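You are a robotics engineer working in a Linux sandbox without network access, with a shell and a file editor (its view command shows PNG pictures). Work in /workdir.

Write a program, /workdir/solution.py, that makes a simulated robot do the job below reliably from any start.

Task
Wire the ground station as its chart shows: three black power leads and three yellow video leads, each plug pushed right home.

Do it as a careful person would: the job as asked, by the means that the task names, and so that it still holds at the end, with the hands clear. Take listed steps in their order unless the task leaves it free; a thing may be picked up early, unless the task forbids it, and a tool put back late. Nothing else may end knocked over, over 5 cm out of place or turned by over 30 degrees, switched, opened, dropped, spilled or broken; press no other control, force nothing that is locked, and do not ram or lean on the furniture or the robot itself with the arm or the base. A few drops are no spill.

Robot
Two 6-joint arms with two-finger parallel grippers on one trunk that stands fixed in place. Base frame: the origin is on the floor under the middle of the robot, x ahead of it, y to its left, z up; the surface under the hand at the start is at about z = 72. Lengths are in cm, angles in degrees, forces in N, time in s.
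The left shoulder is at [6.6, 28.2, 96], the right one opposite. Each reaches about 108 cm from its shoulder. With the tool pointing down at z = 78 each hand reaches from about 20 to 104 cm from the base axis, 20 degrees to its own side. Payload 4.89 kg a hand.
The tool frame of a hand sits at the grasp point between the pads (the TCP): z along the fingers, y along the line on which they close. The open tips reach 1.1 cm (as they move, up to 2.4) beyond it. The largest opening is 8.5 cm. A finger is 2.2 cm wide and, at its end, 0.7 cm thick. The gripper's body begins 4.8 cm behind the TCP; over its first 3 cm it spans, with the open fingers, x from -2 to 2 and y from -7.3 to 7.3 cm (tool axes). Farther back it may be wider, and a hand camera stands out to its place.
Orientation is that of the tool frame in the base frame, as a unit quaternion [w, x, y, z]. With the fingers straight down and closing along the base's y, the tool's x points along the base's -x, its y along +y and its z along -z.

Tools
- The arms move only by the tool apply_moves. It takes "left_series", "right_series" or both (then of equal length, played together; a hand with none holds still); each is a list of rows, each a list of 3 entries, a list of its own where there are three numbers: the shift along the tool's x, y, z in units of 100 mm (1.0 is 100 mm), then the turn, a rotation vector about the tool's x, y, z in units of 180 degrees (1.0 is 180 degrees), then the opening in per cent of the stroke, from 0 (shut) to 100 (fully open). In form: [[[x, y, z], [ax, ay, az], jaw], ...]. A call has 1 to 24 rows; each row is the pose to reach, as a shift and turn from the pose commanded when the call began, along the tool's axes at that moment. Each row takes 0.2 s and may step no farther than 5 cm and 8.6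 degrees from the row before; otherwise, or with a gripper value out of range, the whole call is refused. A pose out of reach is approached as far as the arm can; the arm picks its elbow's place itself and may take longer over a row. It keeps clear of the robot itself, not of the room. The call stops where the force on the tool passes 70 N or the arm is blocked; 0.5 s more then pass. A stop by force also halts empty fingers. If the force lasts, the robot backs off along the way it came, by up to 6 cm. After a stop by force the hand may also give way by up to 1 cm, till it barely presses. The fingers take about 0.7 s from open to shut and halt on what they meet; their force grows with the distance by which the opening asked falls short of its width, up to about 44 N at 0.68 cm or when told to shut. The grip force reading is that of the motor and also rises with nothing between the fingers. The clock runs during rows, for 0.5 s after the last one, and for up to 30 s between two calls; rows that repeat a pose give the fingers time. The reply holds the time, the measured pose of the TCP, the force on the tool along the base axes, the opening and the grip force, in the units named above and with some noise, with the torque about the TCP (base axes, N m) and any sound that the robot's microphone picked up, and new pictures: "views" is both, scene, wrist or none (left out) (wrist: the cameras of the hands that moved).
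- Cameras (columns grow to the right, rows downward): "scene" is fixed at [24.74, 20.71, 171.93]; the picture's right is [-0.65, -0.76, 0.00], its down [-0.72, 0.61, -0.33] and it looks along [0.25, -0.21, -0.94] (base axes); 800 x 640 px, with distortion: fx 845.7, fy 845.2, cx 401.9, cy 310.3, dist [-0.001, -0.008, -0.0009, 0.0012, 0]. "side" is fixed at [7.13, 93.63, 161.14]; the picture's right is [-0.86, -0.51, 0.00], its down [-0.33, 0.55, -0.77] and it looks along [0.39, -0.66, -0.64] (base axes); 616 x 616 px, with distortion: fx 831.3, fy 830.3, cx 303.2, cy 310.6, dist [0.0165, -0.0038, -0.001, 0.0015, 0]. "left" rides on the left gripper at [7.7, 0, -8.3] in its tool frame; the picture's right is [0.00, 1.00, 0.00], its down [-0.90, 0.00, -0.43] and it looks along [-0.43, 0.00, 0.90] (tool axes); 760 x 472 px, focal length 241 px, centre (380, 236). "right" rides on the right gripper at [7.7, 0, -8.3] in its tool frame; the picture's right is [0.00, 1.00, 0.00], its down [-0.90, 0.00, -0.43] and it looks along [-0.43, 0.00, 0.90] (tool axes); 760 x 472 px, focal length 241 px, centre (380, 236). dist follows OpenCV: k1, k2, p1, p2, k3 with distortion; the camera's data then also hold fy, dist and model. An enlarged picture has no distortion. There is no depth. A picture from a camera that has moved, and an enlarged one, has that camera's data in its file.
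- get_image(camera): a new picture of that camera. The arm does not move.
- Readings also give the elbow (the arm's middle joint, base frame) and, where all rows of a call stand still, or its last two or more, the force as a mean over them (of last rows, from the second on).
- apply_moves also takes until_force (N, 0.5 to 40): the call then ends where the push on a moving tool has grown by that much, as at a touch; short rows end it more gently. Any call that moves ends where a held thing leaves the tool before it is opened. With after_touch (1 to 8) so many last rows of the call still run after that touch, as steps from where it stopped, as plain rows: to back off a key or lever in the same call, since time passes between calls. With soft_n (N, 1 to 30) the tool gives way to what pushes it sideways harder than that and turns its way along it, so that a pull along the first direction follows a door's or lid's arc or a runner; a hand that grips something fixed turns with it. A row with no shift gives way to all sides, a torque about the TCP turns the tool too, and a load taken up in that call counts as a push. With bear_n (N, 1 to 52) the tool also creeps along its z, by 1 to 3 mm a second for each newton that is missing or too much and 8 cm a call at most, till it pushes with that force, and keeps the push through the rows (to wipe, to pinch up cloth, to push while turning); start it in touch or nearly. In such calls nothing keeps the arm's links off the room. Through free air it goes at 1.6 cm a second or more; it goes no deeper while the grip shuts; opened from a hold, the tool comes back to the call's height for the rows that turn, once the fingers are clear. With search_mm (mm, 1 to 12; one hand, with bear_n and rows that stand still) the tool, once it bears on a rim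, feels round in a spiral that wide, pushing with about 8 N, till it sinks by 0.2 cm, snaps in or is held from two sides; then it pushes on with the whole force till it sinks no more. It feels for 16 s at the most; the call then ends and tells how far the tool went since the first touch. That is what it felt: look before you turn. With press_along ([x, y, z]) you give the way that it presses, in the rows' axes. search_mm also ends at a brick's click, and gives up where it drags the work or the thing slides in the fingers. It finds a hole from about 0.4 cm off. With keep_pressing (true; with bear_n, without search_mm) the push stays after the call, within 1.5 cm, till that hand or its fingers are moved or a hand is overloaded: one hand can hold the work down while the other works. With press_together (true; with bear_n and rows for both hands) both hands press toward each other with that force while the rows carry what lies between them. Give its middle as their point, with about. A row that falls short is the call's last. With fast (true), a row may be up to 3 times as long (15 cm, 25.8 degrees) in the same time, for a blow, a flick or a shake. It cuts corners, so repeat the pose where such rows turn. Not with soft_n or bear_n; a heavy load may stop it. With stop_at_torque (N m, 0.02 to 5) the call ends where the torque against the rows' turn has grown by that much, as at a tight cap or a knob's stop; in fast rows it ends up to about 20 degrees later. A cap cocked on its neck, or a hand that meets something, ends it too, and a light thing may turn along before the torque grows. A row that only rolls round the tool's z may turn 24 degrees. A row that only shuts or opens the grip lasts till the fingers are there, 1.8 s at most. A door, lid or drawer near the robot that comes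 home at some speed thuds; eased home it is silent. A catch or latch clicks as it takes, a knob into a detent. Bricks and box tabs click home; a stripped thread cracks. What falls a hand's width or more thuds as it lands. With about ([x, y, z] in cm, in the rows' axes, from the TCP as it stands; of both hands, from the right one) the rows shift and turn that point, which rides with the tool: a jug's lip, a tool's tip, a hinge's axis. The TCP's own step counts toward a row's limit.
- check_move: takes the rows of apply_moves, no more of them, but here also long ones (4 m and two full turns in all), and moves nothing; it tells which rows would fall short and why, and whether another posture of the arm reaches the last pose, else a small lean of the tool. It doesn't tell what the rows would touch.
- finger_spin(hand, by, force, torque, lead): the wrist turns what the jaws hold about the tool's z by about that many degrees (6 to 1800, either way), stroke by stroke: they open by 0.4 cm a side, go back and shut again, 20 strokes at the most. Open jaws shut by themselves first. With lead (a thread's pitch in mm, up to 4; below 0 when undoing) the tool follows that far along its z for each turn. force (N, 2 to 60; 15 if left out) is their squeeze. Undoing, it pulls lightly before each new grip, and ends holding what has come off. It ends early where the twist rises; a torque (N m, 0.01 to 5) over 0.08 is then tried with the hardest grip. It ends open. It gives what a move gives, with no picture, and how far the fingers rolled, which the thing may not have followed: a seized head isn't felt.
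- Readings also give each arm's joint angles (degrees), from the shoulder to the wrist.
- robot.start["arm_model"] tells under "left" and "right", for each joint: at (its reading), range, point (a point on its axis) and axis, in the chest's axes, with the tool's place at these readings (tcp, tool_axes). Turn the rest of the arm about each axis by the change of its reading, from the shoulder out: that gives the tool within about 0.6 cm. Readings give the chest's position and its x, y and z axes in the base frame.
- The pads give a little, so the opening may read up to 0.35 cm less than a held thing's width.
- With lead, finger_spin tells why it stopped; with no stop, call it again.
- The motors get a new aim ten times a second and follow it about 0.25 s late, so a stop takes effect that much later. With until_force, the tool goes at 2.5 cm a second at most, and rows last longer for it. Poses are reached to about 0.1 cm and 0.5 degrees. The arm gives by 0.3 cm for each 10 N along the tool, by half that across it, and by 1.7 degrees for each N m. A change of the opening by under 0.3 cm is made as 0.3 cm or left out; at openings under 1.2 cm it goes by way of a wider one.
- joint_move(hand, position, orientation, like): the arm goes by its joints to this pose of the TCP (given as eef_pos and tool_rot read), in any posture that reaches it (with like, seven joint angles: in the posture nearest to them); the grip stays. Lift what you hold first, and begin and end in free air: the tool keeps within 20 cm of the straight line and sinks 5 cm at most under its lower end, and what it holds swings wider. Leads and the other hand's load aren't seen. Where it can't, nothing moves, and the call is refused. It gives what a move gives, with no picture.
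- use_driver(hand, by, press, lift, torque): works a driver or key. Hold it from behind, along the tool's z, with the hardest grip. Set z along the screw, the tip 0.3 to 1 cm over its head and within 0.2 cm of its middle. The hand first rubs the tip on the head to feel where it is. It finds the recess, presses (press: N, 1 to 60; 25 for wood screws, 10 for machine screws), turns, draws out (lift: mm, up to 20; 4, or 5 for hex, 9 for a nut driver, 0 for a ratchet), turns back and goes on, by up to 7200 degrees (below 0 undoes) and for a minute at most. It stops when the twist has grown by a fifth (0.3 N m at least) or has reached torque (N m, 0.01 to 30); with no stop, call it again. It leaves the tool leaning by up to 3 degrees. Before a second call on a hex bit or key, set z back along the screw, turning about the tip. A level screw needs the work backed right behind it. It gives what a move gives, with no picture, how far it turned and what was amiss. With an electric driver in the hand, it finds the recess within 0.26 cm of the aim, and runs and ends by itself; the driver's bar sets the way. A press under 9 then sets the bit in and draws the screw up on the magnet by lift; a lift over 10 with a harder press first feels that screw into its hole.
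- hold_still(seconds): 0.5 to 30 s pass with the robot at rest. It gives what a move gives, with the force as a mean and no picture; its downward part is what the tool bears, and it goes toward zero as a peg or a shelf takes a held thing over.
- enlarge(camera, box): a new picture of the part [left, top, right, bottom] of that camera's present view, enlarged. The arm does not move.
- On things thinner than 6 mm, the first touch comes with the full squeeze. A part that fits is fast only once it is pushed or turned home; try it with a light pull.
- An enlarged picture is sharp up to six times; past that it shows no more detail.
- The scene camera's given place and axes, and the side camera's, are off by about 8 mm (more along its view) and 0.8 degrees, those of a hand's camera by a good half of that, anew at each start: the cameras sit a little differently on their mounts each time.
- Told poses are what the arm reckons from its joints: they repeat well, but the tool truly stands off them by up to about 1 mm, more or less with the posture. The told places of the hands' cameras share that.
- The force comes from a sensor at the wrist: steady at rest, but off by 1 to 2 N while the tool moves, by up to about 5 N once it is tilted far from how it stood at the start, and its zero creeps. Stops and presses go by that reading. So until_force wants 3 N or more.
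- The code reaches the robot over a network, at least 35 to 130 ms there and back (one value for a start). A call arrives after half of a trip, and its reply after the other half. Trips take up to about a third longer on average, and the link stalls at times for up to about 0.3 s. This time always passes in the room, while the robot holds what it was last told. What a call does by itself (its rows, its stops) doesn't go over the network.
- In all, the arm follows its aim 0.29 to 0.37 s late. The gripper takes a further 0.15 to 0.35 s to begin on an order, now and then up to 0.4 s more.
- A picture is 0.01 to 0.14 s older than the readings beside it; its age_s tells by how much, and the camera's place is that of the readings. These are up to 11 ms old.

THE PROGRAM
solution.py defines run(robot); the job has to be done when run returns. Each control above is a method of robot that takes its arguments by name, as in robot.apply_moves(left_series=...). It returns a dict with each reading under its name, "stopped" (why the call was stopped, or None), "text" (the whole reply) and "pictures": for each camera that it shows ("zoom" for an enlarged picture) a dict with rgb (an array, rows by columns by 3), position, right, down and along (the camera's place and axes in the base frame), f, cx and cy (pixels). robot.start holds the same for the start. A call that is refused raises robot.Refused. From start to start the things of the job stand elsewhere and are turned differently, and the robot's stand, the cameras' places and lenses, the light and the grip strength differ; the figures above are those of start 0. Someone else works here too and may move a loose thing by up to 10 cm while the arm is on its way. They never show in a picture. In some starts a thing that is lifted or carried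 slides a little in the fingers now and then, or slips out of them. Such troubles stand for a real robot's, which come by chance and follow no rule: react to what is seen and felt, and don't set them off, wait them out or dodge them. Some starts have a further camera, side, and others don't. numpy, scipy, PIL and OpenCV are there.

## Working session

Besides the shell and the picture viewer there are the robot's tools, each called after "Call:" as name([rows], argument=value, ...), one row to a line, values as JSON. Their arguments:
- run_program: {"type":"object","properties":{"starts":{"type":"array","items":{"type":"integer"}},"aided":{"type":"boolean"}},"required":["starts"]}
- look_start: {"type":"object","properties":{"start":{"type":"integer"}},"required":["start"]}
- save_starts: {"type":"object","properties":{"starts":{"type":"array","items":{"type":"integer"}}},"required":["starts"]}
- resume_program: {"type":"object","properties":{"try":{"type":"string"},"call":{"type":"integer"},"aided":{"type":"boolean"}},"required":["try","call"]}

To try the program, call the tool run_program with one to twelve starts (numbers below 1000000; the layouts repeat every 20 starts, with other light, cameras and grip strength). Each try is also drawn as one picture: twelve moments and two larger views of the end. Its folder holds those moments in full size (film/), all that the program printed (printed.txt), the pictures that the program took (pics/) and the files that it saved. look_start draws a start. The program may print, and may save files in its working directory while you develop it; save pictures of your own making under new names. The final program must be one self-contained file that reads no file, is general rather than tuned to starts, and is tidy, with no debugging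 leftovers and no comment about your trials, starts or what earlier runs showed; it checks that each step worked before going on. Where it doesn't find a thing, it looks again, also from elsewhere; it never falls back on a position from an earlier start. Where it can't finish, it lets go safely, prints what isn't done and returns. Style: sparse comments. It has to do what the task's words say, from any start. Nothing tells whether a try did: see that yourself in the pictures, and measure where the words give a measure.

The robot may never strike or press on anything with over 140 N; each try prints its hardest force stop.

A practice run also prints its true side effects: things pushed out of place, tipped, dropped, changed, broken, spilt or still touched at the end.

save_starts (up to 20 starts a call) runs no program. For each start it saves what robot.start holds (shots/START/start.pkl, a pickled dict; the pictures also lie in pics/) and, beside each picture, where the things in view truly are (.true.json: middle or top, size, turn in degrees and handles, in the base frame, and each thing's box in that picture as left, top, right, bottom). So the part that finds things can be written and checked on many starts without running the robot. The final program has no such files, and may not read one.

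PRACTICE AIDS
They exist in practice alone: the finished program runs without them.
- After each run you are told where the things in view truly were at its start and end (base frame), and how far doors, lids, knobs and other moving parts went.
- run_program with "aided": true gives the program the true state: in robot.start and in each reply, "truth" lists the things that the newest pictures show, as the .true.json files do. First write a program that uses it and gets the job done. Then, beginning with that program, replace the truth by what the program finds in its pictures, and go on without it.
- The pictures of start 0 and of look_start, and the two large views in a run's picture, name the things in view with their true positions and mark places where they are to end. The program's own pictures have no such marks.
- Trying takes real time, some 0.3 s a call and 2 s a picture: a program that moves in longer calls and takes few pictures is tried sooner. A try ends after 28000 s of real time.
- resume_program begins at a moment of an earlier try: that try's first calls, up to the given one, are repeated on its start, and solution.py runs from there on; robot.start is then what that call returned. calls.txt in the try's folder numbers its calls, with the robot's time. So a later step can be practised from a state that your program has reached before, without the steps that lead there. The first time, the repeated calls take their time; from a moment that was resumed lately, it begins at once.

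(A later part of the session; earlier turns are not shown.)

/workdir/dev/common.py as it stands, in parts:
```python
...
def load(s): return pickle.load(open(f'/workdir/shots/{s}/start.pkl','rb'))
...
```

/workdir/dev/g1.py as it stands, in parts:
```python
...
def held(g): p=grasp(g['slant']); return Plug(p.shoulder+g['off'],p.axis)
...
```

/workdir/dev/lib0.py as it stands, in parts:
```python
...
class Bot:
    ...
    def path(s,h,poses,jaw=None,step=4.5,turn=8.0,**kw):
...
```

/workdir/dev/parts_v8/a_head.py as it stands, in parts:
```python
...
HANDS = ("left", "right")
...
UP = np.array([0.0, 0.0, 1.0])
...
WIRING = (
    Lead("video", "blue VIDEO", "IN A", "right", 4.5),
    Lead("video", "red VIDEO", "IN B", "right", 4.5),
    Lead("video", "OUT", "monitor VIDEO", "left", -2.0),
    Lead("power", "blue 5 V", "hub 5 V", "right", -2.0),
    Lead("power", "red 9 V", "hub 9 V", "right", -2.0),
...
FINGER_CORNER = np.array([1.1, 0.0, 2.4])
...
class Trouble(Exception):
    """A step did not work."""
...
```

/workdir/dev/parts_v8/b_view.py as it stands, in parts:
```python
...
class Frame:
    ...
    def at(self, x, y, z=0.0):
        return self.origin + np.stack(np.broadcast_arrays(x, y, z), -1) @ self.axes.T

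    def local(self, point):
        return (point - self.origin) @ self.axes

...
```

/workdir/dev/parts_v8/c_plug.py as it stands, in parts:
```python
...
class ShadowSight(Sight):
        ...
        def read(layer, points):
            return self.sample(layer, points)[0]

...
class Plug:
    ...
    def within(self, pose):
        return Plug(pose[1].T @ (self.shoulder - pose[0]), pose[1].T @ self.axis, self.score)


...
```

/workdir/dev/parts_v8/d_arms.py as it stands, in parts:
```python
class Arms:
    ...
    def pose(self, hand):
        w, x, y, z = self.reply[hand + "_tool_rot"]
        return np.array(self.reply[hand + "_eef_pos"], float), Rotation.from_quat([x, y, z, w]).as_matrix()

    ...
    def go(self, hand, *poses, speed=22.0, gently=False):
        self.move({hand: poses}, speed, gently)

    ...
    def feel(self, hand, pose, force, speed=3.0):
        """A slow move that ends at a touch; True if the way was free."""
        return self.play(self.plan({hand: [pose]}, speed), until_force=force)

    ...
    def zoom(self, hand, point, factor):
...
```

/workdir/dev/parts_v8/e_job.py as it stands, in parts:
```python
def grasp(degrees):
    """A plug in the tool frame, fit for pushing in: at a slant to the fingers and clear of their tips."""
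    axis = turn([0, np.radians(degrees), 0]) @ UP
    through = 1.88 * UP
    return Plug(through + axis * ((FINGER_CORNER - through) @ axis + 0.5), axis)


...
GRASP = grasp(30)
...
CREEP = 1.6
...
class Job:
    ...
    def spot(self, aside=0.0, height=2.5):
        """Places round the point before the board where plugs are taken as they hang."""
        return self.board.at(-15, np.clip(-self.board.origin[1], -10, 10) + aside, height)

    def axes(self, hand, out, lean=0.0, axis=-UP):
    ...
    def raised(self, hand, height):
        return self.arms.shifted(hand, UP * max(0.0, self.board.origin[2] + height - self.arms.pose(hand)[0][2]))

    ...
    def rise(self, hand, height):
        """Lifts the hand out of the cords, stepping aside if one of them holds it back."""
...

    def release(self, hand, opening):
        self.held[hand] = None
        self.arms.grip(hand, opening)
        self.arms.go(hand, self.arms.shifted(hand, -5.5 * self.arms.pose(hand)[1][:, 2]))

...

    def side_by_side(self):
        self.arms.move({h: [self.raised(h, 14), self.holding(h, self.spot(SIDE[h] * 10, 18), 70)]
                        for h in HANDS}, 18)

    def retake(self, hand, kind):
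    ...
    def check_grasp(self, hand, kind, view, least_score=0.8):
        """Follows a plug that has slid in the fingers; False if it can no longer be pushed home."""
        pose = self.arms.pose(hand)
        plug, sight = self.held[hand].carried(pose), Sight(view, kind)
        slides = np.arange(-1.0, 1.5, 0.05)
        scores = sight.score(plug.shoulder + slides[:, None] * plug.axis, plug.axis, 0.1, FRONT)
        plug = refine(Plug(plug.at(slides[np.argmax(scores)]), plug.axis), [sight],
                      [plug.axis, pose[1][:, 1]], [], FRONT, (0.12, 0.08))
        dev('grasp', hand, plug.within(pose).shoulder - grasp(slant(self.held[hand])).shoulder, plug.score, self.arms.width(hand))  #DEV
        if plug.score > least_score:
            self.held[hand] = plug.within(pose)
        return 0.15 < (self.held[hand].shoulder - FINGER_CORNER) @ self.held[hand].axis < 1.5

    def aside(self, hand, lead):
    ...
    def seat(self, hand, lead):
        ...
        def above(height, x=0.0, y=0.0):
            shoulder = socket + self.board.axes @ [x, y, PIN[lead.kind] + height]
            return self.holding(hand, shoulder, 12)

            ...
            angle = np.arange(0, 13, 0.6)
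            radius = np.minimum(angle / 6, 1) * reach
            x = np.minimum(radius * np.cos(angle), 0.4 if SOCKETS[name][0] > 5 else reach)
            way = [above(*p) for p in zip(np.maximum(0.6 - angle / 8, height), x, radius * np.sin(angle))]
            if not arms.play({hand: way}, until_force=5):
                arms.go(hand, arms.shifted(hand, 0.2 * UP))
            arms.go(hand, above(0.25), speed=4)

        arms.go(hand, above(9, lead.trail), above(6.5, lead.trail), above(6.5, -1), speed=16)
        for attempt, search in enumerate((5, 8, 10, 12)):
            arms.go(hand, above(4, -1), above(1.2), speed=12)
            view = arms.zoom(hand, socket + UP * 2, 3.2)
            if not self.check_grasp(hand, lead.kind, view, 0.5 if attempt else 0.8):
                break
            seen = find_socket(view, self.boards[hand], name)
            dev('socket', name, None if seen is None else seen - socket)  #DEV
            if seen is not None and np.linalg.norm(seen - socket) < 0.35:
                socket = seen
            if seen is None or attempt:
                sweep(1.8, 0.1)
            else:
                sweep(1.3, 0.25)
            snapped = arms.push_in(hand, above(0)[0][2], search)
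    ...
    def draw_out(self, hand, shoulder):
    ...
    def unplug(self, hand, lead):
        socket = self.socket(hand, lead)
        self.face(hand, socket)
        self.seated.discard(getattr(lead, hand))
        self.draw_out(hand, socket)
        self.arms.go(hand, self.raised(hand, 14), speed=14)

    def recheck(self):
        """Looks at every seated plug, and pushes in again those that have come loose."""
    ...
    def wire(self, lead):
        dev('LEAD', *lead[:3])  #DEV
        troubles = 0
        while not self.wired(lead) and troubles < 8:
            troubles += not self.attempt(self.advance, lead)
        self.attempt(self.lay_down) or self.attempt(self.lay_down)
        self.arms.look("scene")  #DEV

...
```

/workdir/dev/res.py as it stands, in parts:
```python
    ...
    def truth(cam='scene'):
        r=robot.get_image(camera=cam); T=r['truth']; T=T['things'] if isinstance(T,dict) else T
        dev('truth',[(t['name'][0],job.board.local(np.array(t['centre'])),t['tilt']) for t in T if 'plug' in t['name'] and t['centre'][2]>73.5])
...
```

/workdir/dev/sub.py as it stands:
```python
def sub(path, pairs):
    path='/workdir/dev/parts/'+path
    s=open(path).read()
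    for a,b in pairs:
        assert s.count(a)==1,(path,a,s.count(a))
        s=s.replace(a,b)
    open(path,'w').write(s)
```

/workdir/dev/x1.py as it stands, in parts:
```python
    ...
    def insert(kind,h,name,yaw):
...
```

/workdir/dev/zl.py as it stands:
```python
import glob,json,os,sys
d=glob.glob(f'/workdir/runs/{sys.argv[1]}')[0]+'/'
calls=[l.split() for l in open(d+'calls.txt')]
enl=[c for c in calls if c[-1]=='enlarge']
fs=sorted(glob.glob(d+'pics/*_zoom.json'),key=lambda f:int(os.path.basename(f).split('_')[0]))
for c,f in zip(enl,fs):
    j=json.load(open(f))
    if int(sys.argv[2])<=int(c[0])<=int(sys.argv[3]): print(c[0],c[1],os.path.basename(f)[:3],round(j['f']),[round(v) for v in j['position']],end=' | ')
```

```bash
cd /workdir/dev; cat parts/a_head.py parts/d_arms.py; cat res2.py; cat build.sh; cat sub.py
```

```text
"""Wires the ground station with two hands.

Each lead is lifted off the table, both of its plugs are taken in the air as
they hang, and the plugs are then pushed home one after the other.
"""
from collections import Counter, namedtuple

import cv2
import numpy as np
from scipy import ndimage
from scipy.optimize import least_squares
from scipy.spatial.transform import Rotation

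HANDS = ("left", "right")
SIDE = {"left": 1, "right": -1}
OTHER = {"left": "right", "right": "left"}
UP = np.array([0.0, 0.0, 1.0])

# Board frame: origin at the hub's 9 V socket, x to the back, y to the left.
SOCKETS = {
    "red VIDEO": (5.2, 21.0), "red 9 V": (0.2, 21.0),
    "blue VIDEO": (5.2, 13.0), "blue 5 V": (0.2, 13.0),
    "IN A": (6.3, 4.8), "IN B": (6.3, 0.0), "OUT": (6.3, -4.8),
    "hub 5 V": (0.0, 4.8), "hub 9 V": (0.0, 0.0), "hub 12 V": (0.0, -4.8),
    "monitor VIDEO": (0.4, -13.5), "monitor 12 V": (0.4, -19.5),
}
# The chart, back row first. Each hand seats the plug on its side; `trail` is where the slack goes.
Lead = namedtuple("Lead", "kind left right first trail")
WIRING = (
    Lead("video", "blue VIDEO", "IN A", "right", 4.5),
    Lead("video", "red VIDEO", "IN B", "right", 4.5),
    Lead("video", "OUT", "monitor VIDEO", "left", -2.0),
    Lead("power", "blue 5 V", "hub 5 V", "right", -2.0),
    Lead("power", "red 9 V", "hub 9 V", "right", -2.0),
    Lead("power", "hub 12 V", "monitor 12 V", "left", -2.0),
)
BOXES = {"red": (-3.2, 8.4, 18.0, 24.0), "blue": (-3.2, 8.4, 10.0, 16.0),
         "yellow": (3.2, 8.5, -7.2, 7.2)}
TABLE_Z = 72.0
PANEL_HEIGHT = 3.4
BOARD_FRONT = -4.5

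PLUG_RADIUS, BODY, RELIEF = 0.6, 2.6, 1.1
PIN = {"video": 1.3, "power": 0.9}

FINGER_CORNER = np.array([1.1, 0.0, 2.4])
STROKE = 8.5
PUSH = 36
ROWS = 24
CAMERA_PLACE = np.array([7.75, 0.0, -8.3])
CAMERA_AXES = np.array([[0.0, 1.0, 0.0], [-0.902, 0.0, -0.431], [-0.431, 0.0, 0.902]]).T
CAMERA_SIZE = np.array([760.0, 472.0])
CAMERA_FOCAL = 241.3
PIXEL_OFFSET = 0.5


class Trouble(Exception):
    """A step did not work."""


class OutOfReach(Trouble):
    """An arm did not get to its goal."""


def unit(v):
    v = np.asarray(v, float)
    return v / np.linalg.norm(v, axis=-1, keepdims=True)


def turn(vector):
    return Rotation.from_rotvec(vector).as_matrix()


def about_z(degrees):
    return turn(UP * np.radians(degrees))


def angle_between(a, b):
    return np.degrees(np.arccos(np.clip(unit(a) @ unit(b), -1, 1)))


def tool_axes(yaw, lean, axis=-UP):
    """The tool leans off `axis` to its camera's side, which at yaw 0 faces the robot."""
    out = about_z(yaw) @ [-1.0, 0.0, 0.0]
    out = unit(out - axis * (axis @ out))
    c, s = np.cos(np.radians(lean)), np.sin(np.radians(lean))
    x, z = axis * s + out * c, axis * c - out * s
    return np.stack([x, np.cross(z, x), z], 1)


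def yaw_of(axes):
    return np.degrees(np.arctan2(-axes[0, 1], axes[1, 1]))


class Arms:
    """Moves the hands by poses in the base frame."""

    def __init__(self, robot):
        self.robot = robot
        self.reply = robot.start
        self.opening = {h: min(STROKE, self.width(h)) for h in HANDS}
        self.mount = {h: np.zeros(6) for h in HANDS}
        self.sounds = Counter()

    def call(self, control, **arguments):
        try:
            self.reply = getattr(self.robot, control)(**arguments)
        except self.robot.Refused as refusal:
            raise Trouble(refusal) from refusal
        self.sounds.update(s for s in ("snap", "pop") if s in str(self.reply.get("heard")))

    def pose(self, hand):
        w, x, y, z = self.reply[hand + "_tool_rot"]
        return np.array(self.reply[hand + "_eef_pos"], float), Rotation.from_quat([x, y, z, w]).as_matrix()

    def width(self, hand):
        return self.reply[hand + "_gripper_width"]

    def row(self, hand, base, pose):
        shift = base[1].T @ (pose[0] - base[0]) / 10
        spin = Rotation.from_matrix(base[1].T @ pose[1]).as_rotvec() / np.pi
        return [shift.tolist(), spin.tolist(), float(np.clip(self.opening[hand] / STROKE * 100, 0, 100))]

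    def play(self, tracks, **options):
        """Runs the hands through equally long lists of poses; False if that was stopped."""
        base = {h: self.pose(h) for h in tracks}
        length = len(next(iter(tracks.values())))
        for first in range(0, length, ROWS):
            part = {h: track[first:first + ROWS] for h, track in tracks.items()}
            series = {h + "_series": [self.row(h, base[h], pose) for pose in part[h]] for h in part}
            self.call("apply_moves", **series, **options)
            if self.reply["stopped"]:
                return False
            base = {h: part[h][-1] for h in part}
        return True

    def plan(self, goals, speed, gently=False):
        curves = {h: Curve([self.pose(h)] + list(poses), -60 * SIDE[h]) for h, poses in goals.items()}
        for count in range(ROWS if gently else 1, 400):
            s = np.arange(count + 1) / count
            s = s - (1.0 if gently else 0.6) * np.sin(2 * np.pi * s) / (2 * np.pi)
            tracks = {h: [curve.at(t) for t in s] for h, curve in curves.items()}
            if all(small_steps(track, speed * 0.2) for track in tracks.values()):
                break
        return {h: track[1:] for h, track in tracks.items()}

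    def move(self, goals, speed=22.0, gently=False):
        """Takes each hand through its list of poses, all in step; gently, so that nothing swings."""
        if not self.play(self.plan(goals, speed, gently)):
            raise Trouble(self.reply["stopped"])
        for hand, poses in goals.items():
            if np.linalg.norm(self.pose(hand)[0] - poses[-1][0]) > 1.5:
                raise OutOfReach(f"the {hand} hand fell short of its goal")

    def go(self, hand, *poses, speed=22.0, gently=False):
        self.move({hand: poses}, speed, gently)

    def unfold(self, hand, pose):
        x, y, z, w = Rotation.from_matrix(pose[1]).as_quat().tolist()
        self.call("joint_move", hand=hand, position=pose[0].tolist(), orientation=[w, x, y, z],
                  like=list(self.robot.start[hand + "_joint angles"]))

    def feel(self, hand, pose, force, speed=3.0):
        """A slow move that ends at a touch; True if the way was free."""
        return self.play(self.plan({hand: [pose]}, speed), until_force=force)

    def shifted(self, hand, shift):
        place, axes = self.pose(hand)
        return place + shift, axes

    def press(self, hand, **options):
        pose = self.pose(hand)
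        self.play({hand: [pose] * 6}, bear_n=PUSH, press_along=(pose[1].T @ -UP).tolist(), **options)

    def push_in(self, hand, rim, search):
        """Lets a pin find its hole, by light touches or a spiral, and pushes; True if it snapped in."""
        def entered():
            return self.pose(hand)[0][2] < rim - 0.24

        snaps, idle = self.sounds["snap"], self.reply[hand + "_force"][2]
        for _ in range(4):
            if not entered():
                self.feel(hand, self.shifted(hand, -0.8 * UP), 7)
        if not entered():
            dev('search', self.pose(hand)[0][2] - rim)  #DEV
            self.press(hand, search_mm=search)
        if entered() and self.sounds["snap"] == snaps:
            self.press(hand)
            self.go(hand, self.shifted(hand, 0.018 * (self.reply[hand + "_force"][2] - idle) * UP))
        return self.sounds["snap"] > snaps

    def grip(self, hand, opening):
        self.opening[hand] = opening
        self.play({hand: [self.pose(hand)]})

    def wait(self, seconds):
        self.call("hold_still", seconds=seconds)

    def look(self, camera):
        return View(self.robot.get_image(camera=camera)["pictures"][camera], self.mount.get(camera))

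    def zoom(self, hand, point, factor):
        place, axes = self.pose(hand)
        q = (axes.T @ (point - place) - CAMERA_PLACE) @ CAMERA_AXES
        half = CAMERA_SIZE / 2 / factor
        middle = np.clip(CAMERA_SIZE / 2 + CAMERA_FOCAL * q[:2] / max(q[2], 1), half, CAMERA_SIZE - half)
        box = [int(round(v)) for v in (*(middle - half), *(middle + half))]
        return View(self.robot.enlarge(camera=hand, box=box)["pictures"]["zoom"], self.mount[hand])


class Curve:
    """Poses joined by straight lines; the yaw stays within a half turn of `middle`."""

    def __init__(self, poses, middle):
        self.places = [np.asarray(p, float) for p, _ in poses]
        self.yaws = [(yaw_of(axes) - middle + 180) % 360 - 180 + middle for _, axes in poses]
        self.tilts = [about_z(-yaw) @ axes for yaw, (_, axes) in zip(self.yaws, poses)]
        self.spins = [Rotation.from_matrix(a.T @ b).as_rotvec() for a, b in zip(self.tilts, self.tilts[1:])]

    def at(self, t):
        t = np.clip(t, 0, 1) * len(self.spins)
        i = min(int(t), len(self.spins) - 1)
        t -= i
        yaw = self.yaws[i] + t * (self.yaws[i + 1] - self.yaws[i])
        return (self.places[i] + t * (self.places[i + 1] - self.places[i]),
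                about_z(yaw) @ self.tilts[i] @ turn(self.spins[i] * t))


def small_steps(track, longest):
    least_trace = 1 + 2 * np.cos(np.radians(8.2))
    return all(np.linalg.norm(b[0] - a[0]) <= longest and np.sum(a[1] * b[1]) >= least_trace
               for a, b in zip(track, track[1:]))
# like res.py, for a run of the final build: the calibration is redone from its pictures
import sys,glob,os; sys.path.insert(0,'dev')
from common import *
exec(''.join(open('dev/parts/'+f).read() for f in('a_head.py','b_view.py','c_board.py','c_plug.py')))
run,snip=sys.argv[1:3]
cache=f'dev/cal_{run}.pkl'
if not os.path.exists(cache):
    d=f'runs/{run}/pics/'
    board=guess_board([View(loadpic(d+f'000_{c}.png')) for c in('scene',)+HANDS])[1]
    cal={'mount':{},'boards':{}}
    for h in HANDS:
        views=[View(loadpic(f)) for f in sorted(glob.glob(d+f'*_{h}.png'))[1:7]]
        S=[sight_sockets(v,settle_board(v,board)) for v in views]
        keep=[i for i,s in enumerate(S) if len(s)>=4]
        board,m,mis=calibrate([views[i] for i in keep],[S[i] for i in keep],board)
        print(h,[len(s) for s in S],board.origin,board.yaw,mis)
        cal['mount'][h]=m; cal['boards'][h]=(board.origin,board.yaw)
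    pickle.dump(cal,open(cache,'wb'))
cal=pickle.load(open(cache,'rb'))
src=open('dev/res.py').read()
src=src[src.index("s=open('solution.py')"):]
os.system('dev/build.sh'); exec(src)
#!/bin/bash
cd /workdir/dev/parts
if [ "$1" = final ]; then cat a_head.py b_view.py c_board.py c_plug.py d_arms.py e_job.py | grep -v '#DEV' > /workdir/solution.py
else cat a_head.py b_view.py c_board.py c_plug.py d_arms.py e_job.py z_rec.py > /workdir/solution.py; fi
python -m py_compile /workdir/solution.py && wc -l /workdir/solution.py
def sub(path, pairs):
    path='/workdir/dev/parts/'+path
    s=open(path).read()
    for a,b in pairs:
        assert s.count(a)==1,(path,a,s.count(a))
        s=s.replace(a,b)
    open(path,'w').write(s)
```

```bash
cd /workdir/dev; cat res.py; cat snip.py; cat parts/z_rec.py; sed -n 345,375p ../runs/037_start270872/calls.txt | cut -c1-260; sed -n 490,512p ../runs/037_start246907/calls.txt | cut -c1-260; cat ../runs/037_start270872/printed.txt; cat ../runs/037_start246907/printed.txt
```

```text
import sys; sys.path.insert(0,'dev')
from common import *
import os
run,snip=sys.argv[1:3]
os.system('dev/build.sh')
cal=[r[3] for r in records(run) if r[2]=='note:cal'][-1]
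s=open('solution.py').read()
s+=f'''

def run(robot):
    robot=Rec(robot); job=Job(robot); arms=job.arms
    arms.mount={{h:np.array(v) for h,v in { {h:v.tolist() for h,v in cal['mount'].items()} }.items()}}
    job.boards={{h:Frame(*v) for h,v in { {h:(v[0].tolist(),v[1]) for h,v in cal['boards'].items()} }.items()}}
    job.board=job.boards['right']
    note('cal', mount=arms.mount, boards={{h: (b.origin, b.yaw) for h, b in job.boards.items()}})
    for h in HANDS:
        if arms.width(h)<1.5: arms.opening[h]=0
    def truth(cam='scene'):
        r=robot.get_image(camera=cam); T=r['truth']; T=T['things'] if isinstance(T,dict) else T
        dev('truth',[(t['name'][0],job.board.local(np.array(t['centre'])),t['tilt']) for t in T if 'plug' in t['name'] and t['centre'][2]>73.5])
    def experiment():
'''+''.join('        '+l for l in open(snip))+'''
    try: experiment()
    except Trouble as t: dev('TROUBLE',t)
'''
open('solution.py','w').write(s)
arms.go('left', job.dangling('left'), gently=True)
job.wire(WIRING[0]); truth()
job.wire(WIRING[1]); truth()
job.wire(WIRING[2]); truth()


import pickle as _pk, time as _time, sys as _sys
_REC=[None]; _T0=_time.time()
def _fmt(v):
    if isinstance(v,np.ndarray): return '['+' '.join('%.2f'%x for x in v.ravel())+']'
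    if isinstance(v,(float,np.floating)): return '%.2f'%v
    if isinstance(v,(list,tuple)): return '('+', '.join(_fmt(x) for x in v)+')'
    return str(v)
def dev(*a):
    r=_REC[0]; r.log.write('%4d t=%5.0f r=%4.0f '%(r.n,r.t,_time.time()-_T0)+' '.join(_fmt(v) for v in a)+'\n'); r.log.flush()
def note(name,**kw): _REC[0].note(name,**kw)
class Rec:
    def __init__(s, robot):
        _REC[0]=s; s.r=robot; s.start=robot.start; s.Refused=robot.Refused; s.n=0; s.t=0; s.tag=''; s.f=open('rec.pkl','wb'); s.log=open('log.txt','w'); s.put('start',{},robot.start)
    def put(s,name,kw,r):
        d={k:v for k,v in r.items() if k!='pictures'}
        d['pictures']={c:{**p,'rgb':cv2.imencode('.jpg',np.asarray(p['rgb']),[cv2.IMWRITE_JPEG_QUALITY,97,cv2.IMWRITE_JPEG_SAMPLING_FACTOR,cv2.IMWRITE_JPEG_SAMPLING_FACTOR_444])[1]} for c,p in r.get('pictures',{}).items()}
        _pk.dump((s.n,s.tag,name,kw,d),s.f); s.f.flush()
    def note(s,name,**kw): _pk.dump((s.n,s.tag,'note:'+name,kw,{'pictures':{}}),s.f); s.f.flush()
    def __getattr__(s,name):
        fn=getattr(s.r,name)
        def call(**kw):
            f=_sys._getframe(1); tag=''
            while f and not tag:
                if type(f.f_locals.get('self')).__name__=='Job': tag=f.f_code.co_name
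                f=f.f_back
            s.tag=tag
            r=fn(**kw); s.n+=1; s.t=r.get('t',s.t); s.put(name,kw,r)
            extra=[l for l in r['text'].split('\n') if not l.startswith(('left_','right_','chest','t:','left joints','right joints')) and l.strip()]
            if extra and name not in('get_image','enlarge'): dev('   [%s]'%tag,' | '.join(e.replace('; the commanded pose is now the measured one','')[:110] for e in extra))
            return r
        return call
345 852.8 s apply_moves
346 854.9 s apply_moves
347 856.0 s apply_moves
348 856.1 s enlarge
349 861.7 s apply_moves
350 867.2 s apply_moves
351 870.8 s apply_moves
352 876.3 s apply_moves
353 879.8 s apply_moves
354 884.4 s apply_moves
355 885.9 s apply_moves
356 885.9 s enlarge
357 887.5 s hold_still
358 891.2 s apply_moves
359 896.8 s apply_moves
360 900.3 s apply_moves
361 902.4 s apply_moves
362 904.1 s apply_moves
363 905.5 s apply_moves
364 907.4 s apply_moves
365 908.9 s apply_moves
366 912.6 s apply_moves
367 914.2 s hold_still
368 918.3 s apply_moves
369 921.8 s apply_moves
370 923.4 s apply_moves
371 924.5 s apply_moves
372 927.2 s apply_moves
373 930.8 s hold_still
374 930.8 s enlarge
375 932.9 s apply_moves
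490 1232.3 s enlarge
491 1234.2 s apply_moves
492 1234.2 s enlarge
493 1236.1 s apply_moves
494 1236.2 s enlarge
495 1240.5 s apply_moves
496 1240.5 s enlarge
497 1241.4 s apply_moves
498 1247.1 s apply_moves
499 1247.2 s enlarge
500 1250.9 s apply_moves
501 1254.3 s apply_moves
502 1255.8 s apply_moves
503 1256.9 s apply_moves
504 1259.6 s apply_moves
505 1263.1 s hold_still
506 1263.2 s enlarge
507 1265.1 s apply_moves
508 1265.1 s enlarge
509 1267.0 s apply_moves
510 1267.0 s enlarge
511 1271.4 s apply_moves
512 1271.5 s enlarge
advance: the plug did not go into blue 5 V
advance: stopped in row 16 (right hand): the force on the tool passed its limit at 103 N (the readings are from after the stop); the commanded pose is now the measured one
advance: the plug did not go into hub 12 V
```

```bash
cd /workdir; cat dev/chk.py; ls runs | tail -15; ls runs/037_start270872 | head -20
```

```text
import sys,glob; sys.path.insert(0,'dev')
from common import *
exec(''.join(open('dev/parts/'+f).read() for f in('a_head.py','b_view.py','c_board.py','c_plug.py')))
run=sys.argv[1]; R=eval(sys.argv[2])
ims=[];names=[];ends=[]
for s,(x,y,k) in R.items():
    B=Frame([x,y,75.4],0); pics=sorted(glob.glob(f'runs/{run}_start{s}/pics/*_zoom.png'))
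    for nm in WIRING[k][1:3]:
        p=B.at(*SOCKETS[nm]); best=None
        for f in pics[::-1]:
            j=json.load(open(f[:-4]+'.json')); v=View({**j,'rgb':np.zeros((472,760,3))})
            if np.linalg.norm(v.place-p)<30 and (p-v.place)@v.axes[:,2]>3 and v.inside(v.project(np.array([p,p+2.6*UP])),25).all() and v.project(p)[1]<400: best=f; break
        v=View(loadpic(best)); u=v.project(p+1.3*UP).astype(int); w=int(v.focal[0]*3.2/np.linalg.norm(v.place-p))
        im=v.rgb.copy()
        ims.append(cv2.resize(im[max(u[1]-w,0):u[1]+w,max(u[0]-w,0):u[0]+w],(300,300),interpolation=cv2.INTER_CUBIC)); names.append(f'{s} {nm} {best[-12:-9]}/{pics[-1][-12:-9]}')
    ends.append(cv2.imread(sorted(glob.glob(f'runs/{run}_start{s}/film/*'))[-1])[:,:,::-1])
tile(ims,6,300,300,names=names); tile(ends,4,500,400,names=list(R),out='dev/m1.png')
034_start165565
035_start165565
036_start165565
037_start201785
037_start213040
037_start224362
037_start235686
037_start246907
037_start258228
037_start269549
037_start270872
037_start282193
037_start293417
037_start304738
037_start316065
calls.txt
film
film.png
pics
printed.txt
solution.py
```

```bash
cd /workdir/dev; python - <<'EOF'
from sub import sub
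sub('e_job.py',[
('''        """Places round the point before the board where plugs are taken as they hang."""
        return self.board.at(-15, np.clip(-self.board.origin[1], -10, 10) + aside, height)
''','''        """Places round the point where plugs are taken as they hang, to the right of the loops seated first."""
        return self.board.at(-15, np.clip(-self.board.origin[1], -10, -5) + aside, height)
'''),
('''    def release(self, hand, opening):
''','''    def withdraw(self, hand):
        """Lifts a held plug away from the seated cords; if one of them is caught in the fingers, lets go."""
        arms = self.arms
        x, y, z = self.board.local(arms.pose(hand)[0])
        height = 24 if x > -8 else 11
        if not self.seated or z > height - 1 or arms.feel(hand, self.raised(hand, height), 4, CREEP):
            return
        dev('caught', hand, self.board.local(arms.pose(hand)[0]))  #DEV
        arms.feel(hand, (self.board.at(-10, y, 7), arms.pose(hand)[1]), 4, CREEP)
        self.release(hand, 4.0)
        self.rise(hand, 18)
        raise Trouble("a cord was caught in the fingers")

    def release(self, hand, opening):
'''),
('''    def side_by_side(self):
''','''    def side_by_side(self):
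        for hand in HANDS:
            self.withdraw(hand)
'''),
('''        self.draw_out(hand, socket)
        self.arms.go(hand, self.raised(hand, 14), speed=14)
''','''        self.draw_out(hand, socket)
        self.withdraw(hand)
        self.arms.go(hand, self.raised(hand, 14), speed=14)
'''),
])
EOF
python zl.py 037_start270872 340 372 2>&1 | head -30 ; cd ..; python dev/zl.py 037_start270872 340 372
```

```text
348 856.1 396 725 [50, 6, 82] | 356 885.9 405 770 [54, 20, 84] | 348 856.1 396 725 [50, 6, 82] | 356 885.9 405 770 [54, 20, 84] | 
```

```bash
cd /workdir/dev; python - <<'EOF'
from sub import sub
sub('e_job.py',[
('''        if plug.score > least_score:
            self.held[hand] = plug.within(pose)
        return 0.15 < (self.held[hand].shoulder - FINGER_CORNER) @ self.held[hand].axis < 1.5
''','''        hold = plug.within(pose) if plug.score > least_score else self.held[hand]
        if not 0.15 < (hold.shoulder - FINGER_CORNER) @ hold.axis < 1.5:
            return False
        self.held[hand] = hold
        return True
'''),
('''        arms.go(hand, above(9, lead.trail), above(6.5, lead.trail), above(6.5, -1), speed=16)
        for attempt, search in enumerate((5, 8, 10, 12)):
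            arms.go(hand, above(4, -1), above(1.2), speed=12)
            view = arms.zoom(hand, socket + UP * 2, 3.2)
            if not self.check_grasp(hand, lead.kind, view, 0.5 if attempt else 0.8):
                break
''','''        def approach():
            arms.go(hand, above(4, -1), above(1.2), speed=12)
            return arms.zoom(hand, socket + UP * 2, 3.2)

        arms.go(hand, above(9, lead.trail), above(6.5, lead.trail), above(6.5, -1), speed=16)
        for attempt, search in enumerate((5, 8, 10, 12)):
            view, least_score = approach(), 0.5 if attempt else 0.8
            if not self.check_grasp(hand, lead.kind, view, least_score):
                # Down there a cord may hide the plug's front.
                arms.go(hand, above(4, -1), above(9, -1), speed=12)
                if not self.check_grasp(hand, lead.kind, arms.zoom(hand, socket + UP * 11, 4), least_score):
                    break
                view = approach()
'''),
])
EOF
cd ..; cat > dev/sn_a.py <<'EOF'
job.seated |= {"blue VIDEO","IN A","red VIDEO","IN B","OUT","monitor VIDEO","hub 5 V"}
job.held['left']=GRASP
job.wire(WIRING[3]); truth()
EOF
sed -n 335,356p runs/037_start270872/calls.txt; python dev/res2.py 037_start270872 dev/sn_a.py
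```

```text
335 833.5 s apply_moves
336 836.6 s apply_moves
337 838.2 s apply_moves
338 839.7 s apply_moves
339 839.7 s enlarge
340 846.4 s apply_moves
341 847.5 s apply_moves
342 848.6 s apply_moves
343 849.9 s apply_moves
344 851.8 s apply_moves
345 852.8 s apply_moves
346 854.9 s apply_moves
347 856.0 s apply_moves
348 856.1 s enlarge
349 861.7 s apply_moves
350 867.2 s apply_moves
351 870.8 s apply_moves
352 876.3 s apply_moves
353 879.8 s apply_moves
354 884.4 s apply_moves
355 885.9 s apply_moves
356 885.9 s enlarge
1322 /workdir/solution.py
```

```bash
cd /workdir; cat > /tmp/sl.py <<'EOF'
import sys,json,numpy as np
sys.path.insert(0,'dev')
exec(open('dev/parts/a_head.py').read())
import glob
for run,ids in (('037_start270872',(405,)),):
    for f in sorted(glob.glob(f'runs/{run}/pics/*_zoom.json')):
        j=json.load(open(f))
        n=int(f.split('/')[-1][:3])
        if 380<n<440: print(n,np.round(j['position'],1),np.round(j['along'],2),np.round(j['right'],2))
EOF
python /tmp/sl.py; cat runs/037_start270872/pics/405_zoom.json; python dev/zl.py 037_start270872 300 400
```

```text
381 [ 45.  -10.   84.6] [ 0.34  0.78 -0.52] [-0.85  0.49  0.19]
387 [53.3  6.9 81.2] [ 0.92  0.19 -0.34] [-0.21  0.98  0.  ]
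396 [49.5  6.1 81.8] [ 0.92  0.19 -0.35] [-0.21  0.98  0.  ]
405 [54.2 20.1 84.2] [ 0.79 -0.17 -0.59] [0.21 0.98 0.  ]
424 [58.9 14.7 89.7] [-0.44 -0.76 -0.48] [ 0.86 -0.5   0.  ]
426 [50.5 17.  89.8] [-0.   -0.88 -0.48] [ 1. -0. -0.]
428 [42.1 14.7 89.6] [ 0.44 -0.76 -0.47] [0.87 0.5  0.  ]
430 [42.8 11.9 84.2] [ 0.3  -0.84 -0.46] [ 0.82  0.47 -0.34]
433 [42.9 11.9 84.3] [ 0.29 -0.84 -0.47] [ 0.82  0.47 -0.33]
439 [54.   6.9 84. ] [ 0.81  0.17 -0.57] [-0.21  0.98 -0.  ]
{"position": [54.18, 20.13, 84.24], "right": [0.2101, 0.9776, 0.0009], "down": [0.5733, -0.1239, 0.81], "along": [0.792, -0.1697, -0.5865], "f": 769.7, "cx": 388.0, "cy": 156.3, "age_s": 0.044}308 790.4 355 525 [59, 15, 90] | 310 792.4 357 527 [51, 17, 90] | 312 794.4 359 526 [42, 15, 90] | 314 796.6 361 965 [43, 11, 83] | 317 799.1 364 965 [43, 11, 83] | 324 815.4 371 527 [59, -15, 90] | 326 817.4 373 525 [51, -17, 90] | 328 819.4 375 525 [42, -14, 90] | 330 823.6 378 965 [45, -10, 85] | 333 826.6 381 965 [45, -10, 85] | 339 839.7 387 771 [53, 7, 81] | 348 856.1 396 725 [50, 6, 82] | 356 885.9 405 770 [54, 20, 84] | 374 930.8 424 527 [59, 15, 90] | 376 932.9 426 526 [50, 17, 90] | 378 934.9 428 525 [42, 15, 90] | 380 939.4 430 965 [43, 12, 84] | 383 942.2 433 965 [43, 12, 84] | 389 955.3 439 774 [54, 7, 84] | 398 971.5 449 722 [51, 6, 85] | 
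```

```bash
cd /workdir; sed -i 's/=GRASP/=grasp(28.6)/' dev/sn_a.py; cat dev/sn_a.py; python dev/res2.py 037_start270872 dev/sn_a.py
```

```text
job.seated |= {"blue VIDEO","IN A","red VIDEO","IN B","OUT","monitor VIDEO","hub 5 V"}
job.held['left']=grasp(28.6)
job.wire(WIRING[3]); truth()
1322 /workdir/solution.py
```

Call:
resume_program(try="037_start270872", call=353, aided=true)

```text
start 270872: the program ran to its end; ended at 954 s after 30 calls; force stops 0; side effects: none; picture: runs/038_start270872/film.png
truly, at the start (base frame, cm): power lead middle [36.9, 25.6, 72.0]; power plug middle [40.9, 16.0, 72.6], turned 32.0 degrees; power plug middle [43.8, 17.8, 72.6], turned 32.0 degrees; power lead middle [46.4, 19.8, 72.2]; power plug middle [45.3, 9.2, 72.6], turned -141.0 degrees; power plug middle [48.6, 10.0, 72.6], turned -102.0 degrees; power lead middle [59.2, 26.9, 72.2]; power plug middle [54.9, 18.2, 72.6], turned -175.0 degrees; power plug middle [57.7, 16.4, 72.6], turned -41.0 degrees; video lead middle [43.3, -14.9, 72.3]; video plug middle [39.8, -4.8, 72.6], turned -24.0 degrees; video plug middle [43.2, -4.3, 72.6], turned -136.0 degrees; video lead middle [50.4, -1.2, 72.3]; video plug middle [53.3, 9.0, 72.6], turned -59.0 degrees; video plug middle [56.4, 7.5, 72.6], turned -171.0 degrees; video lead middle [55.8, -16.6, 72.3]
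truly, at the end (base frame, cm): power lead middle [36.9, 25.6, 72.0]; power plug middle [40.9, 16.0, 72.6], turned 32.0 degrees; power plug middle [43.8, 17.8, 72.6], turned 32.0 degrees; power lead middle [46.4, 19.8, 72.2]; power plug middle [45.3, 9.2, 72.6], turned -141.0 degrees; power plug middle [48.6, 10.0, 72.6], turned -102.0 degrees; power lead middle [60.8, 12.8, 84.1]; power plug middle [65.4, 9.3, 76.8], turned 93.0 degrees; power plug middle [65.5, 17.5, 76.9], turned -50.0 degrees; video lead middle [66.2, 12.2, 79.7]; video plug middle [70.6, 17.5, 76.6], turned 81.0 degrees; video plug middle [71.7, 9.3, 76.6], turned -99.0 degrees; video lead middle [67.2, 14.7, 80.2]; video plug middle [70.6, 25.5, 76.6], turned 97.0 degrees; video plug middle [71.7, 4.5, 76.6], turned -111.0 degrees; video lead middle [65.1, -1.5, 82.1]
```

```bash
cd /workdir; cat runs/038_start270872/log.txt; python dev/sh.py 038_start270872 3 560 2>&1 | tail -3; cat dev/sh.py
```

```text
   0 t=    0 r=1733 LEAD power blue 5 V hub 5 V
   3 t=  886 r=1755 grasp left [-0.22 0.01 -0.41] 0.75 1.25
   3 t=  886 r=1755 socket blue 5 V [-0.02 -0.04 0.00]
   6 t=  895 r=1784    [seat] stopped in row 2 (left hand): the force on the tool changed by as much as was asked; the commanded pose now li
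   7 t=  896 r=1786    [seat] stopped in row 2 (left hand): the force on the tool changed by as much as was asked; the commanded pose now li
   8 t=  897 r=1788    [seat] stopped in row 2 (left hand): the force on the tool changed by as much as was asked; the commanded pose now li
   9 t=  899 r=1793    [seat] heard: snap
  10 t=  900 r=1795 pushed [0.07 0.02 -0.18] True
  13 t=  904 r=1802 doubt 0.48
  14 t=  909 r=1812    [rise] stopped in row 22 (left hand): the force on the tool changed by as much as was asked; the commanded pose now l
  23 t=  935 r=1846 gap blue 5 V -0.18
  30 t=  954 r=1872 truth ((p, [-0.10 4.77 1.32], 0), (p, [-0.01 12.97 1.42], 3), (v, [5.09 12.97 1.12], 0), (v, [6.20 4.77 1.12], 0), (v, [5.08 20.97 1.12], 0), (v, [6.20 -0.03 1.12], 0))
    return _nx.concatenate(arrs, 0, dtype=dtype, casting=casting)
           ~~~~~~~~~~~~~~~^^^^^^^^^^^^^^^^^^^^^^^^^^^^^^^^^^^^^^^
ValueError: need at least one array to concatenate
import sys; sys.path.insert(0,'dev')
from common import *
run=sys.argv[1]; cols=int(sys.argv[2]); W=int(sys.argv[3]); sel=sys.argv[4:]
R=records(run); ims=[];names=[]
for n,tag,name,kw,r in R:
    for c,p in r['pictures'].items():
        ok=False
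        for s in sel:
            if s[0].isdigit():
                a,_,b=s.partition('-'); ok|=int(a)<=n<=int(b or a)
            else: ok|= s==tag or s==tag+':'+c
        if ok: ims.append(dec(p)['rgb']); names.append(f'{n} {tag} {c}')
print(names); tile(ims,cols,W,names=names)
```

```bash
cd /workdir; cat > dev/sn_a.py <<'EOF'
job.seated |= {"blue VIDEO","IN A","red VIDEO","IN B","OUT","monitor VIDEO","hub 5 V"}
job.held['left']=grasp(28.6)
orig=job.check_grasp
job.check_grasp=lambda h,k,v,s=0.8: orig(h,k,v,min(s,0.7))
job.wire(WIRING[3]); truth()
EOF
python dev/res2.py 037_start270872 dev/sn_a.py
```

```text
1322 /workdir/solution.py
```

Call:
resume_program(try="037_start270872", call=353, aided=true)

```text
start 270872: the program ran to its end; ended at 1001 s after 54 calls; force stops 0; side effects: none; picture: runs/039_start270872/film.png
truly, at the start (base frame, cm): power lead middle [36.9, 25.6, 72.0]; power plug middle [40.9, 16.0, 72.6], turned 32.0 degrees; power plug middle [43.8, 17.8, 72.6], turned 32.0 degrees; power lead middle [46.4, 19.8, 72.2]; power plug middle [45.3, 9.2, 72.6], turned -141.0 degrees; power plug middle [48.6, 10.0, 72.6], turned -102.0 degrees; power lead middle [59.2, 26.9, 72.2]; power plug middle [54.9, 18.2, 72.6], turned -175.0 degrees; power plug middle [57.7, 16.4, 72.6], turned -41.0 degrees; video lead middle [43.3, -14.9, 72.3]; video plug middle [39.8, -4.8, 72.6], turned -24.0 degrees; video plug middle [43.2, -4.3, 72.6], turned -136.0 degrees; video lead middle [50.4, -1.2, 72.3]; video plug middle [53.3, 9.0, 72.6], turned -59.0 degrees; video plug middle [56.4, 7.5, 72.6], turned -171.0 degrees; video lead middle [55.8, -16.6, 72.3]
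truly, at the end (base frame, cm): power lead middle [36.9, 25.6, 72.0]; power plug middle [40.9, 16.0, 72.6], turned 32.0 degrees; power plug middle [43.8, 17.8, 72.6], turned 32.0 degrees; power lead middle [46.4, 19.8, 72.2]; power plug middle [45.3, 9.2, 72.6], turned -141.0 degrees; power plug middle [48.6, 10.0, 72.6], turned -102.0 degrees; power lead middle [60.7, 13.4, 84.3]; power plug middle [65.4, 9.3, 76.8], turned 94.0 degrees; power plug middle [65.5, 17.5, 76.9], turned -42.0 degrees; video lead middle [66.2, 12.2, 79.6]; video plug middle [70.6, 17.5, 76.6], turned 81.0 degrees; video plug middle [71.7, 9.3, 76.6], turned -99.0 degrees; video lead middle [67.1, 14.7, 80.2]; video plug middle [70.6, 25.5, 76.6], turned 96.0 degrees; video plug middle [71.7, 4.5, 76.6], turned -110.0 degrees; video lead middle [65.1, -1.5, 82.1]
```

```bash
cd /workdir; cat runs/039_start270872/log.txt | cut -c1-170; python dev/sh.py 039_start270872 3 560 1-54
```

```text
   0 t=    0 r=   9 LEAD power blue 5 V hub 5 V
   3 t=  886 r=  25 grasp left [-0.16 -0.06 -0.30] 0.80 1.25
   3 t=  886 r=  25 socket blue 5 V [-0.02 -0.04 0.00]
   4 t=  889 r=  33    [seat] stopped in row 9 (left hand): the force on the tool changed by as much as was asked; the commanded pose now li
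   7 t=  892 r=  44    [seat] stopped in row 2 (left hand): the force on the tool changed by as much as was asked; the commanded pose now li
   8 t=  893 r=  49    [seat] stopped in row 2 (left hand): the force on the tool changed by as much as was asked; the commanded pose now li
   9 t=  894 r=  54    [seat] stopped in row 2 (left hand): the force on the tool changed by as much as was asked; the commanded pose now li
  10 t=  895 r=  58    [seat] stopped in row 2 (left hand): the force on the tool changed by as much as was asked; the commanded pose now li
  10 t=  895 r=  58 search -0.09
  11 t=  912 r= 124    [seat] the left tool went since the first touch: [-0.39, 0.22, -0.11]
  11 t=  912 r= 124 pushed [-0.32 0.09 0.77] False
  14 t=  915 r= 133 grasp left [-0.29 -0.00 -0.54] 0.81 1.25
  16 t=  917 r= 142 grasp left [-0.08 -0.01 -0.15] 0.92 1.25
  18 t=  919 r= 150 socket blue 5 V [-0.04 0.03 0.00]
  21 t=  930 r= 205    [seat] stopped in row 2 (left hand): the force on the tool changed by as much as was asked; the commanded pose now li
  22 t=  931 r= 210    [seat] stopped in row 2 (left hand): the force on the tool changed by as much as was asked; the commanded pose now li
  23 t=  932 r= 214    [seat] stopped in row 2 (left hand): the force on the tool changed by as much as was asked; the commanded pose now li
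  24 t=  933 r= 218    [seat] stopped in row 2 (left hand): the force on the tool changed by as much as was asked; the commanded pose now li
  24 t=  933 r= 218 search 0.09
  25 t=  940 r= 238    [seat] the left tool went since the first touch: [-0.44, 0.15, -0.58] | stopped in row 6 (left hand): it sank and bears again, or is held from two 
  27 t=  942 r= 249 pushed [-0.24 0.06 0.41] False
  30 t=  945 r= 263 grasp left [-0.28 0.02 -0.51] 0.84 1.25
  32 t=  947 r= 275 grasp left [-0.11 0.02 -0.20] 0.97 1.25
  34 t=  950 r= 285 socket blue 5 V [0.04 0.04 0.00]
  37 t=  961 r= 332    [seat] stopped in row 2 (left hand): the force on the tool changed by as much as was asked; the commanded pose now li
  38 t=  962 r= 335    [seat] stopped in row 2 (left hand): the force on the tool changed by as much as was asked; the commanded pose now li
  39 t=  963 r= 339    [seat] stopped in row 2 (left hand): the force on the tool changed by as much as was asked; the commanded pose now li
  40 t=  964 r= 342    [seat] stopped in row 2 (left hand): the force on the tool changed by as much as was asked; the commanded pose now li
  40 t=  964 r= 342 search -0.02
  41 t=  968 r= 354    [seat] the left tool went since the first touch: [-0.2, -0.03, -0.96] | heard: snap | stopped in row 6 (left hand): it sank and bears again, or is 
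  41 t=  968 r= 354 pushed [-0.06 0.00 -0.02] True
  44 t=  970 r= 360 gap blue 5 V -0.06
  45 t=  975 r= 369    [rise] stopped in row 19 (left hand): the force on the tool changed by as much as was asked; the commanded pose now l
  54 t= 1001 r= 393 truth ((p, [-0.10 4.77 1.32], 1), (p, [-0.01 12.97 1.42], 3), (v, [5.09 12.97 1.12], 0), (v, [6.20 4.77 1.12], 0), (v, [5.08 20.97 1.12], 0), (v, [6.2
['3 seat zoom', '14 seat zoom', '16 seat zoom', '18 seat zoom', '30 seat zoom', '32 seat zoom', '34 seat zoom', '44 measure zoom', '53 wire scene', '54  scene']
```

View /workdir/dev/m0.png

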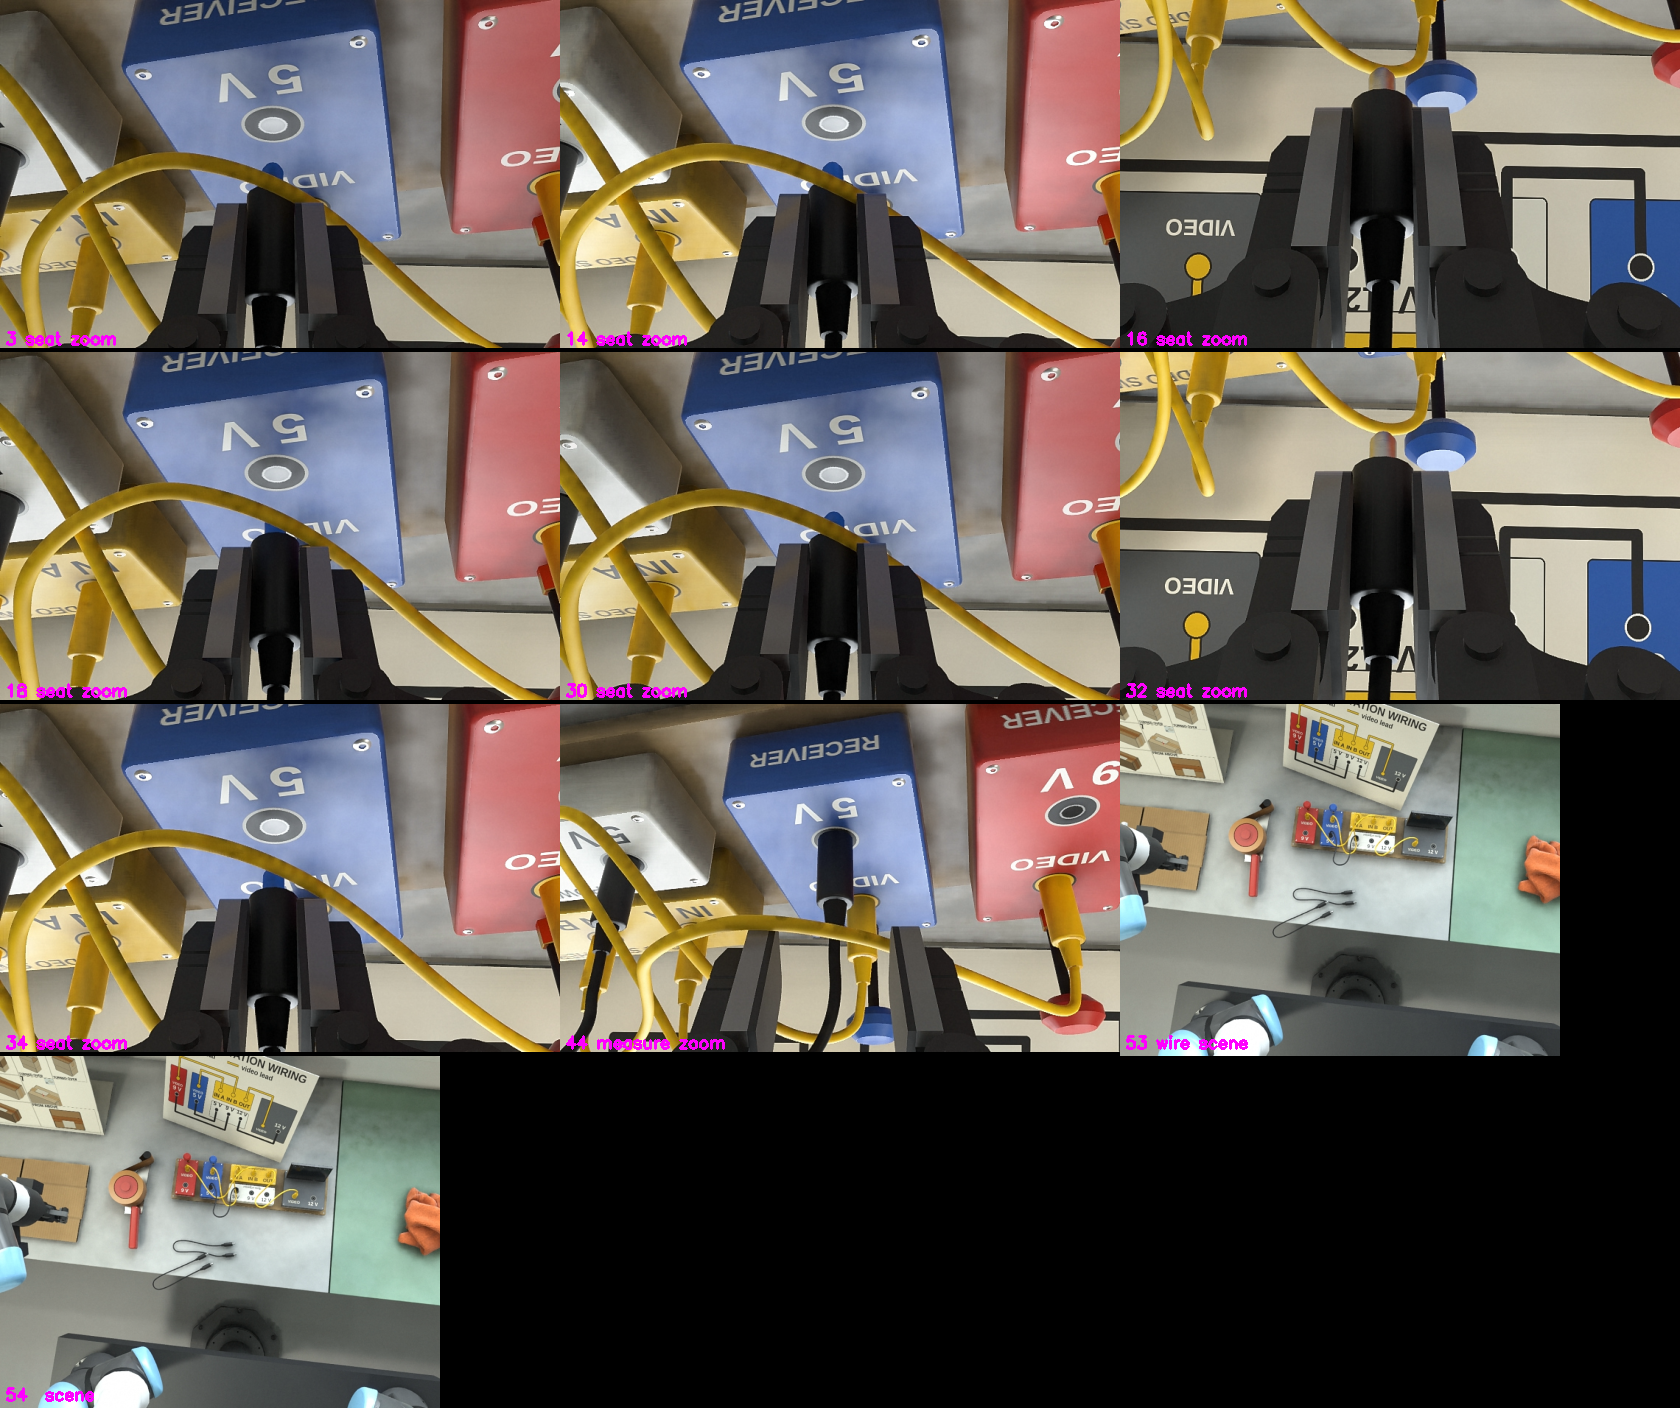

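```bash
cd /workdir; cat > dev/sn_a.py <<'EOF'
job.seated |= {"blue VIDEO","IN A","red VIDEO","IN B","OUT","monitor VIDEO","hub 5 V"}
job.held['left']=grasp(28.6)
orig=job.check_grasp; n=[0]
def cg(h,k,v,s=0.8):
    n[0]+=1
    return n[0]>2 and orig(h,k,v,s)
job.check_grasp=cg
job.wire(WIRING[3]); truth()
dev(arms.sounds)
EOF
python dev/res2.py 037_start270872 dev/sn_a.py
```

```text
1322 /workdir/solution.py
```

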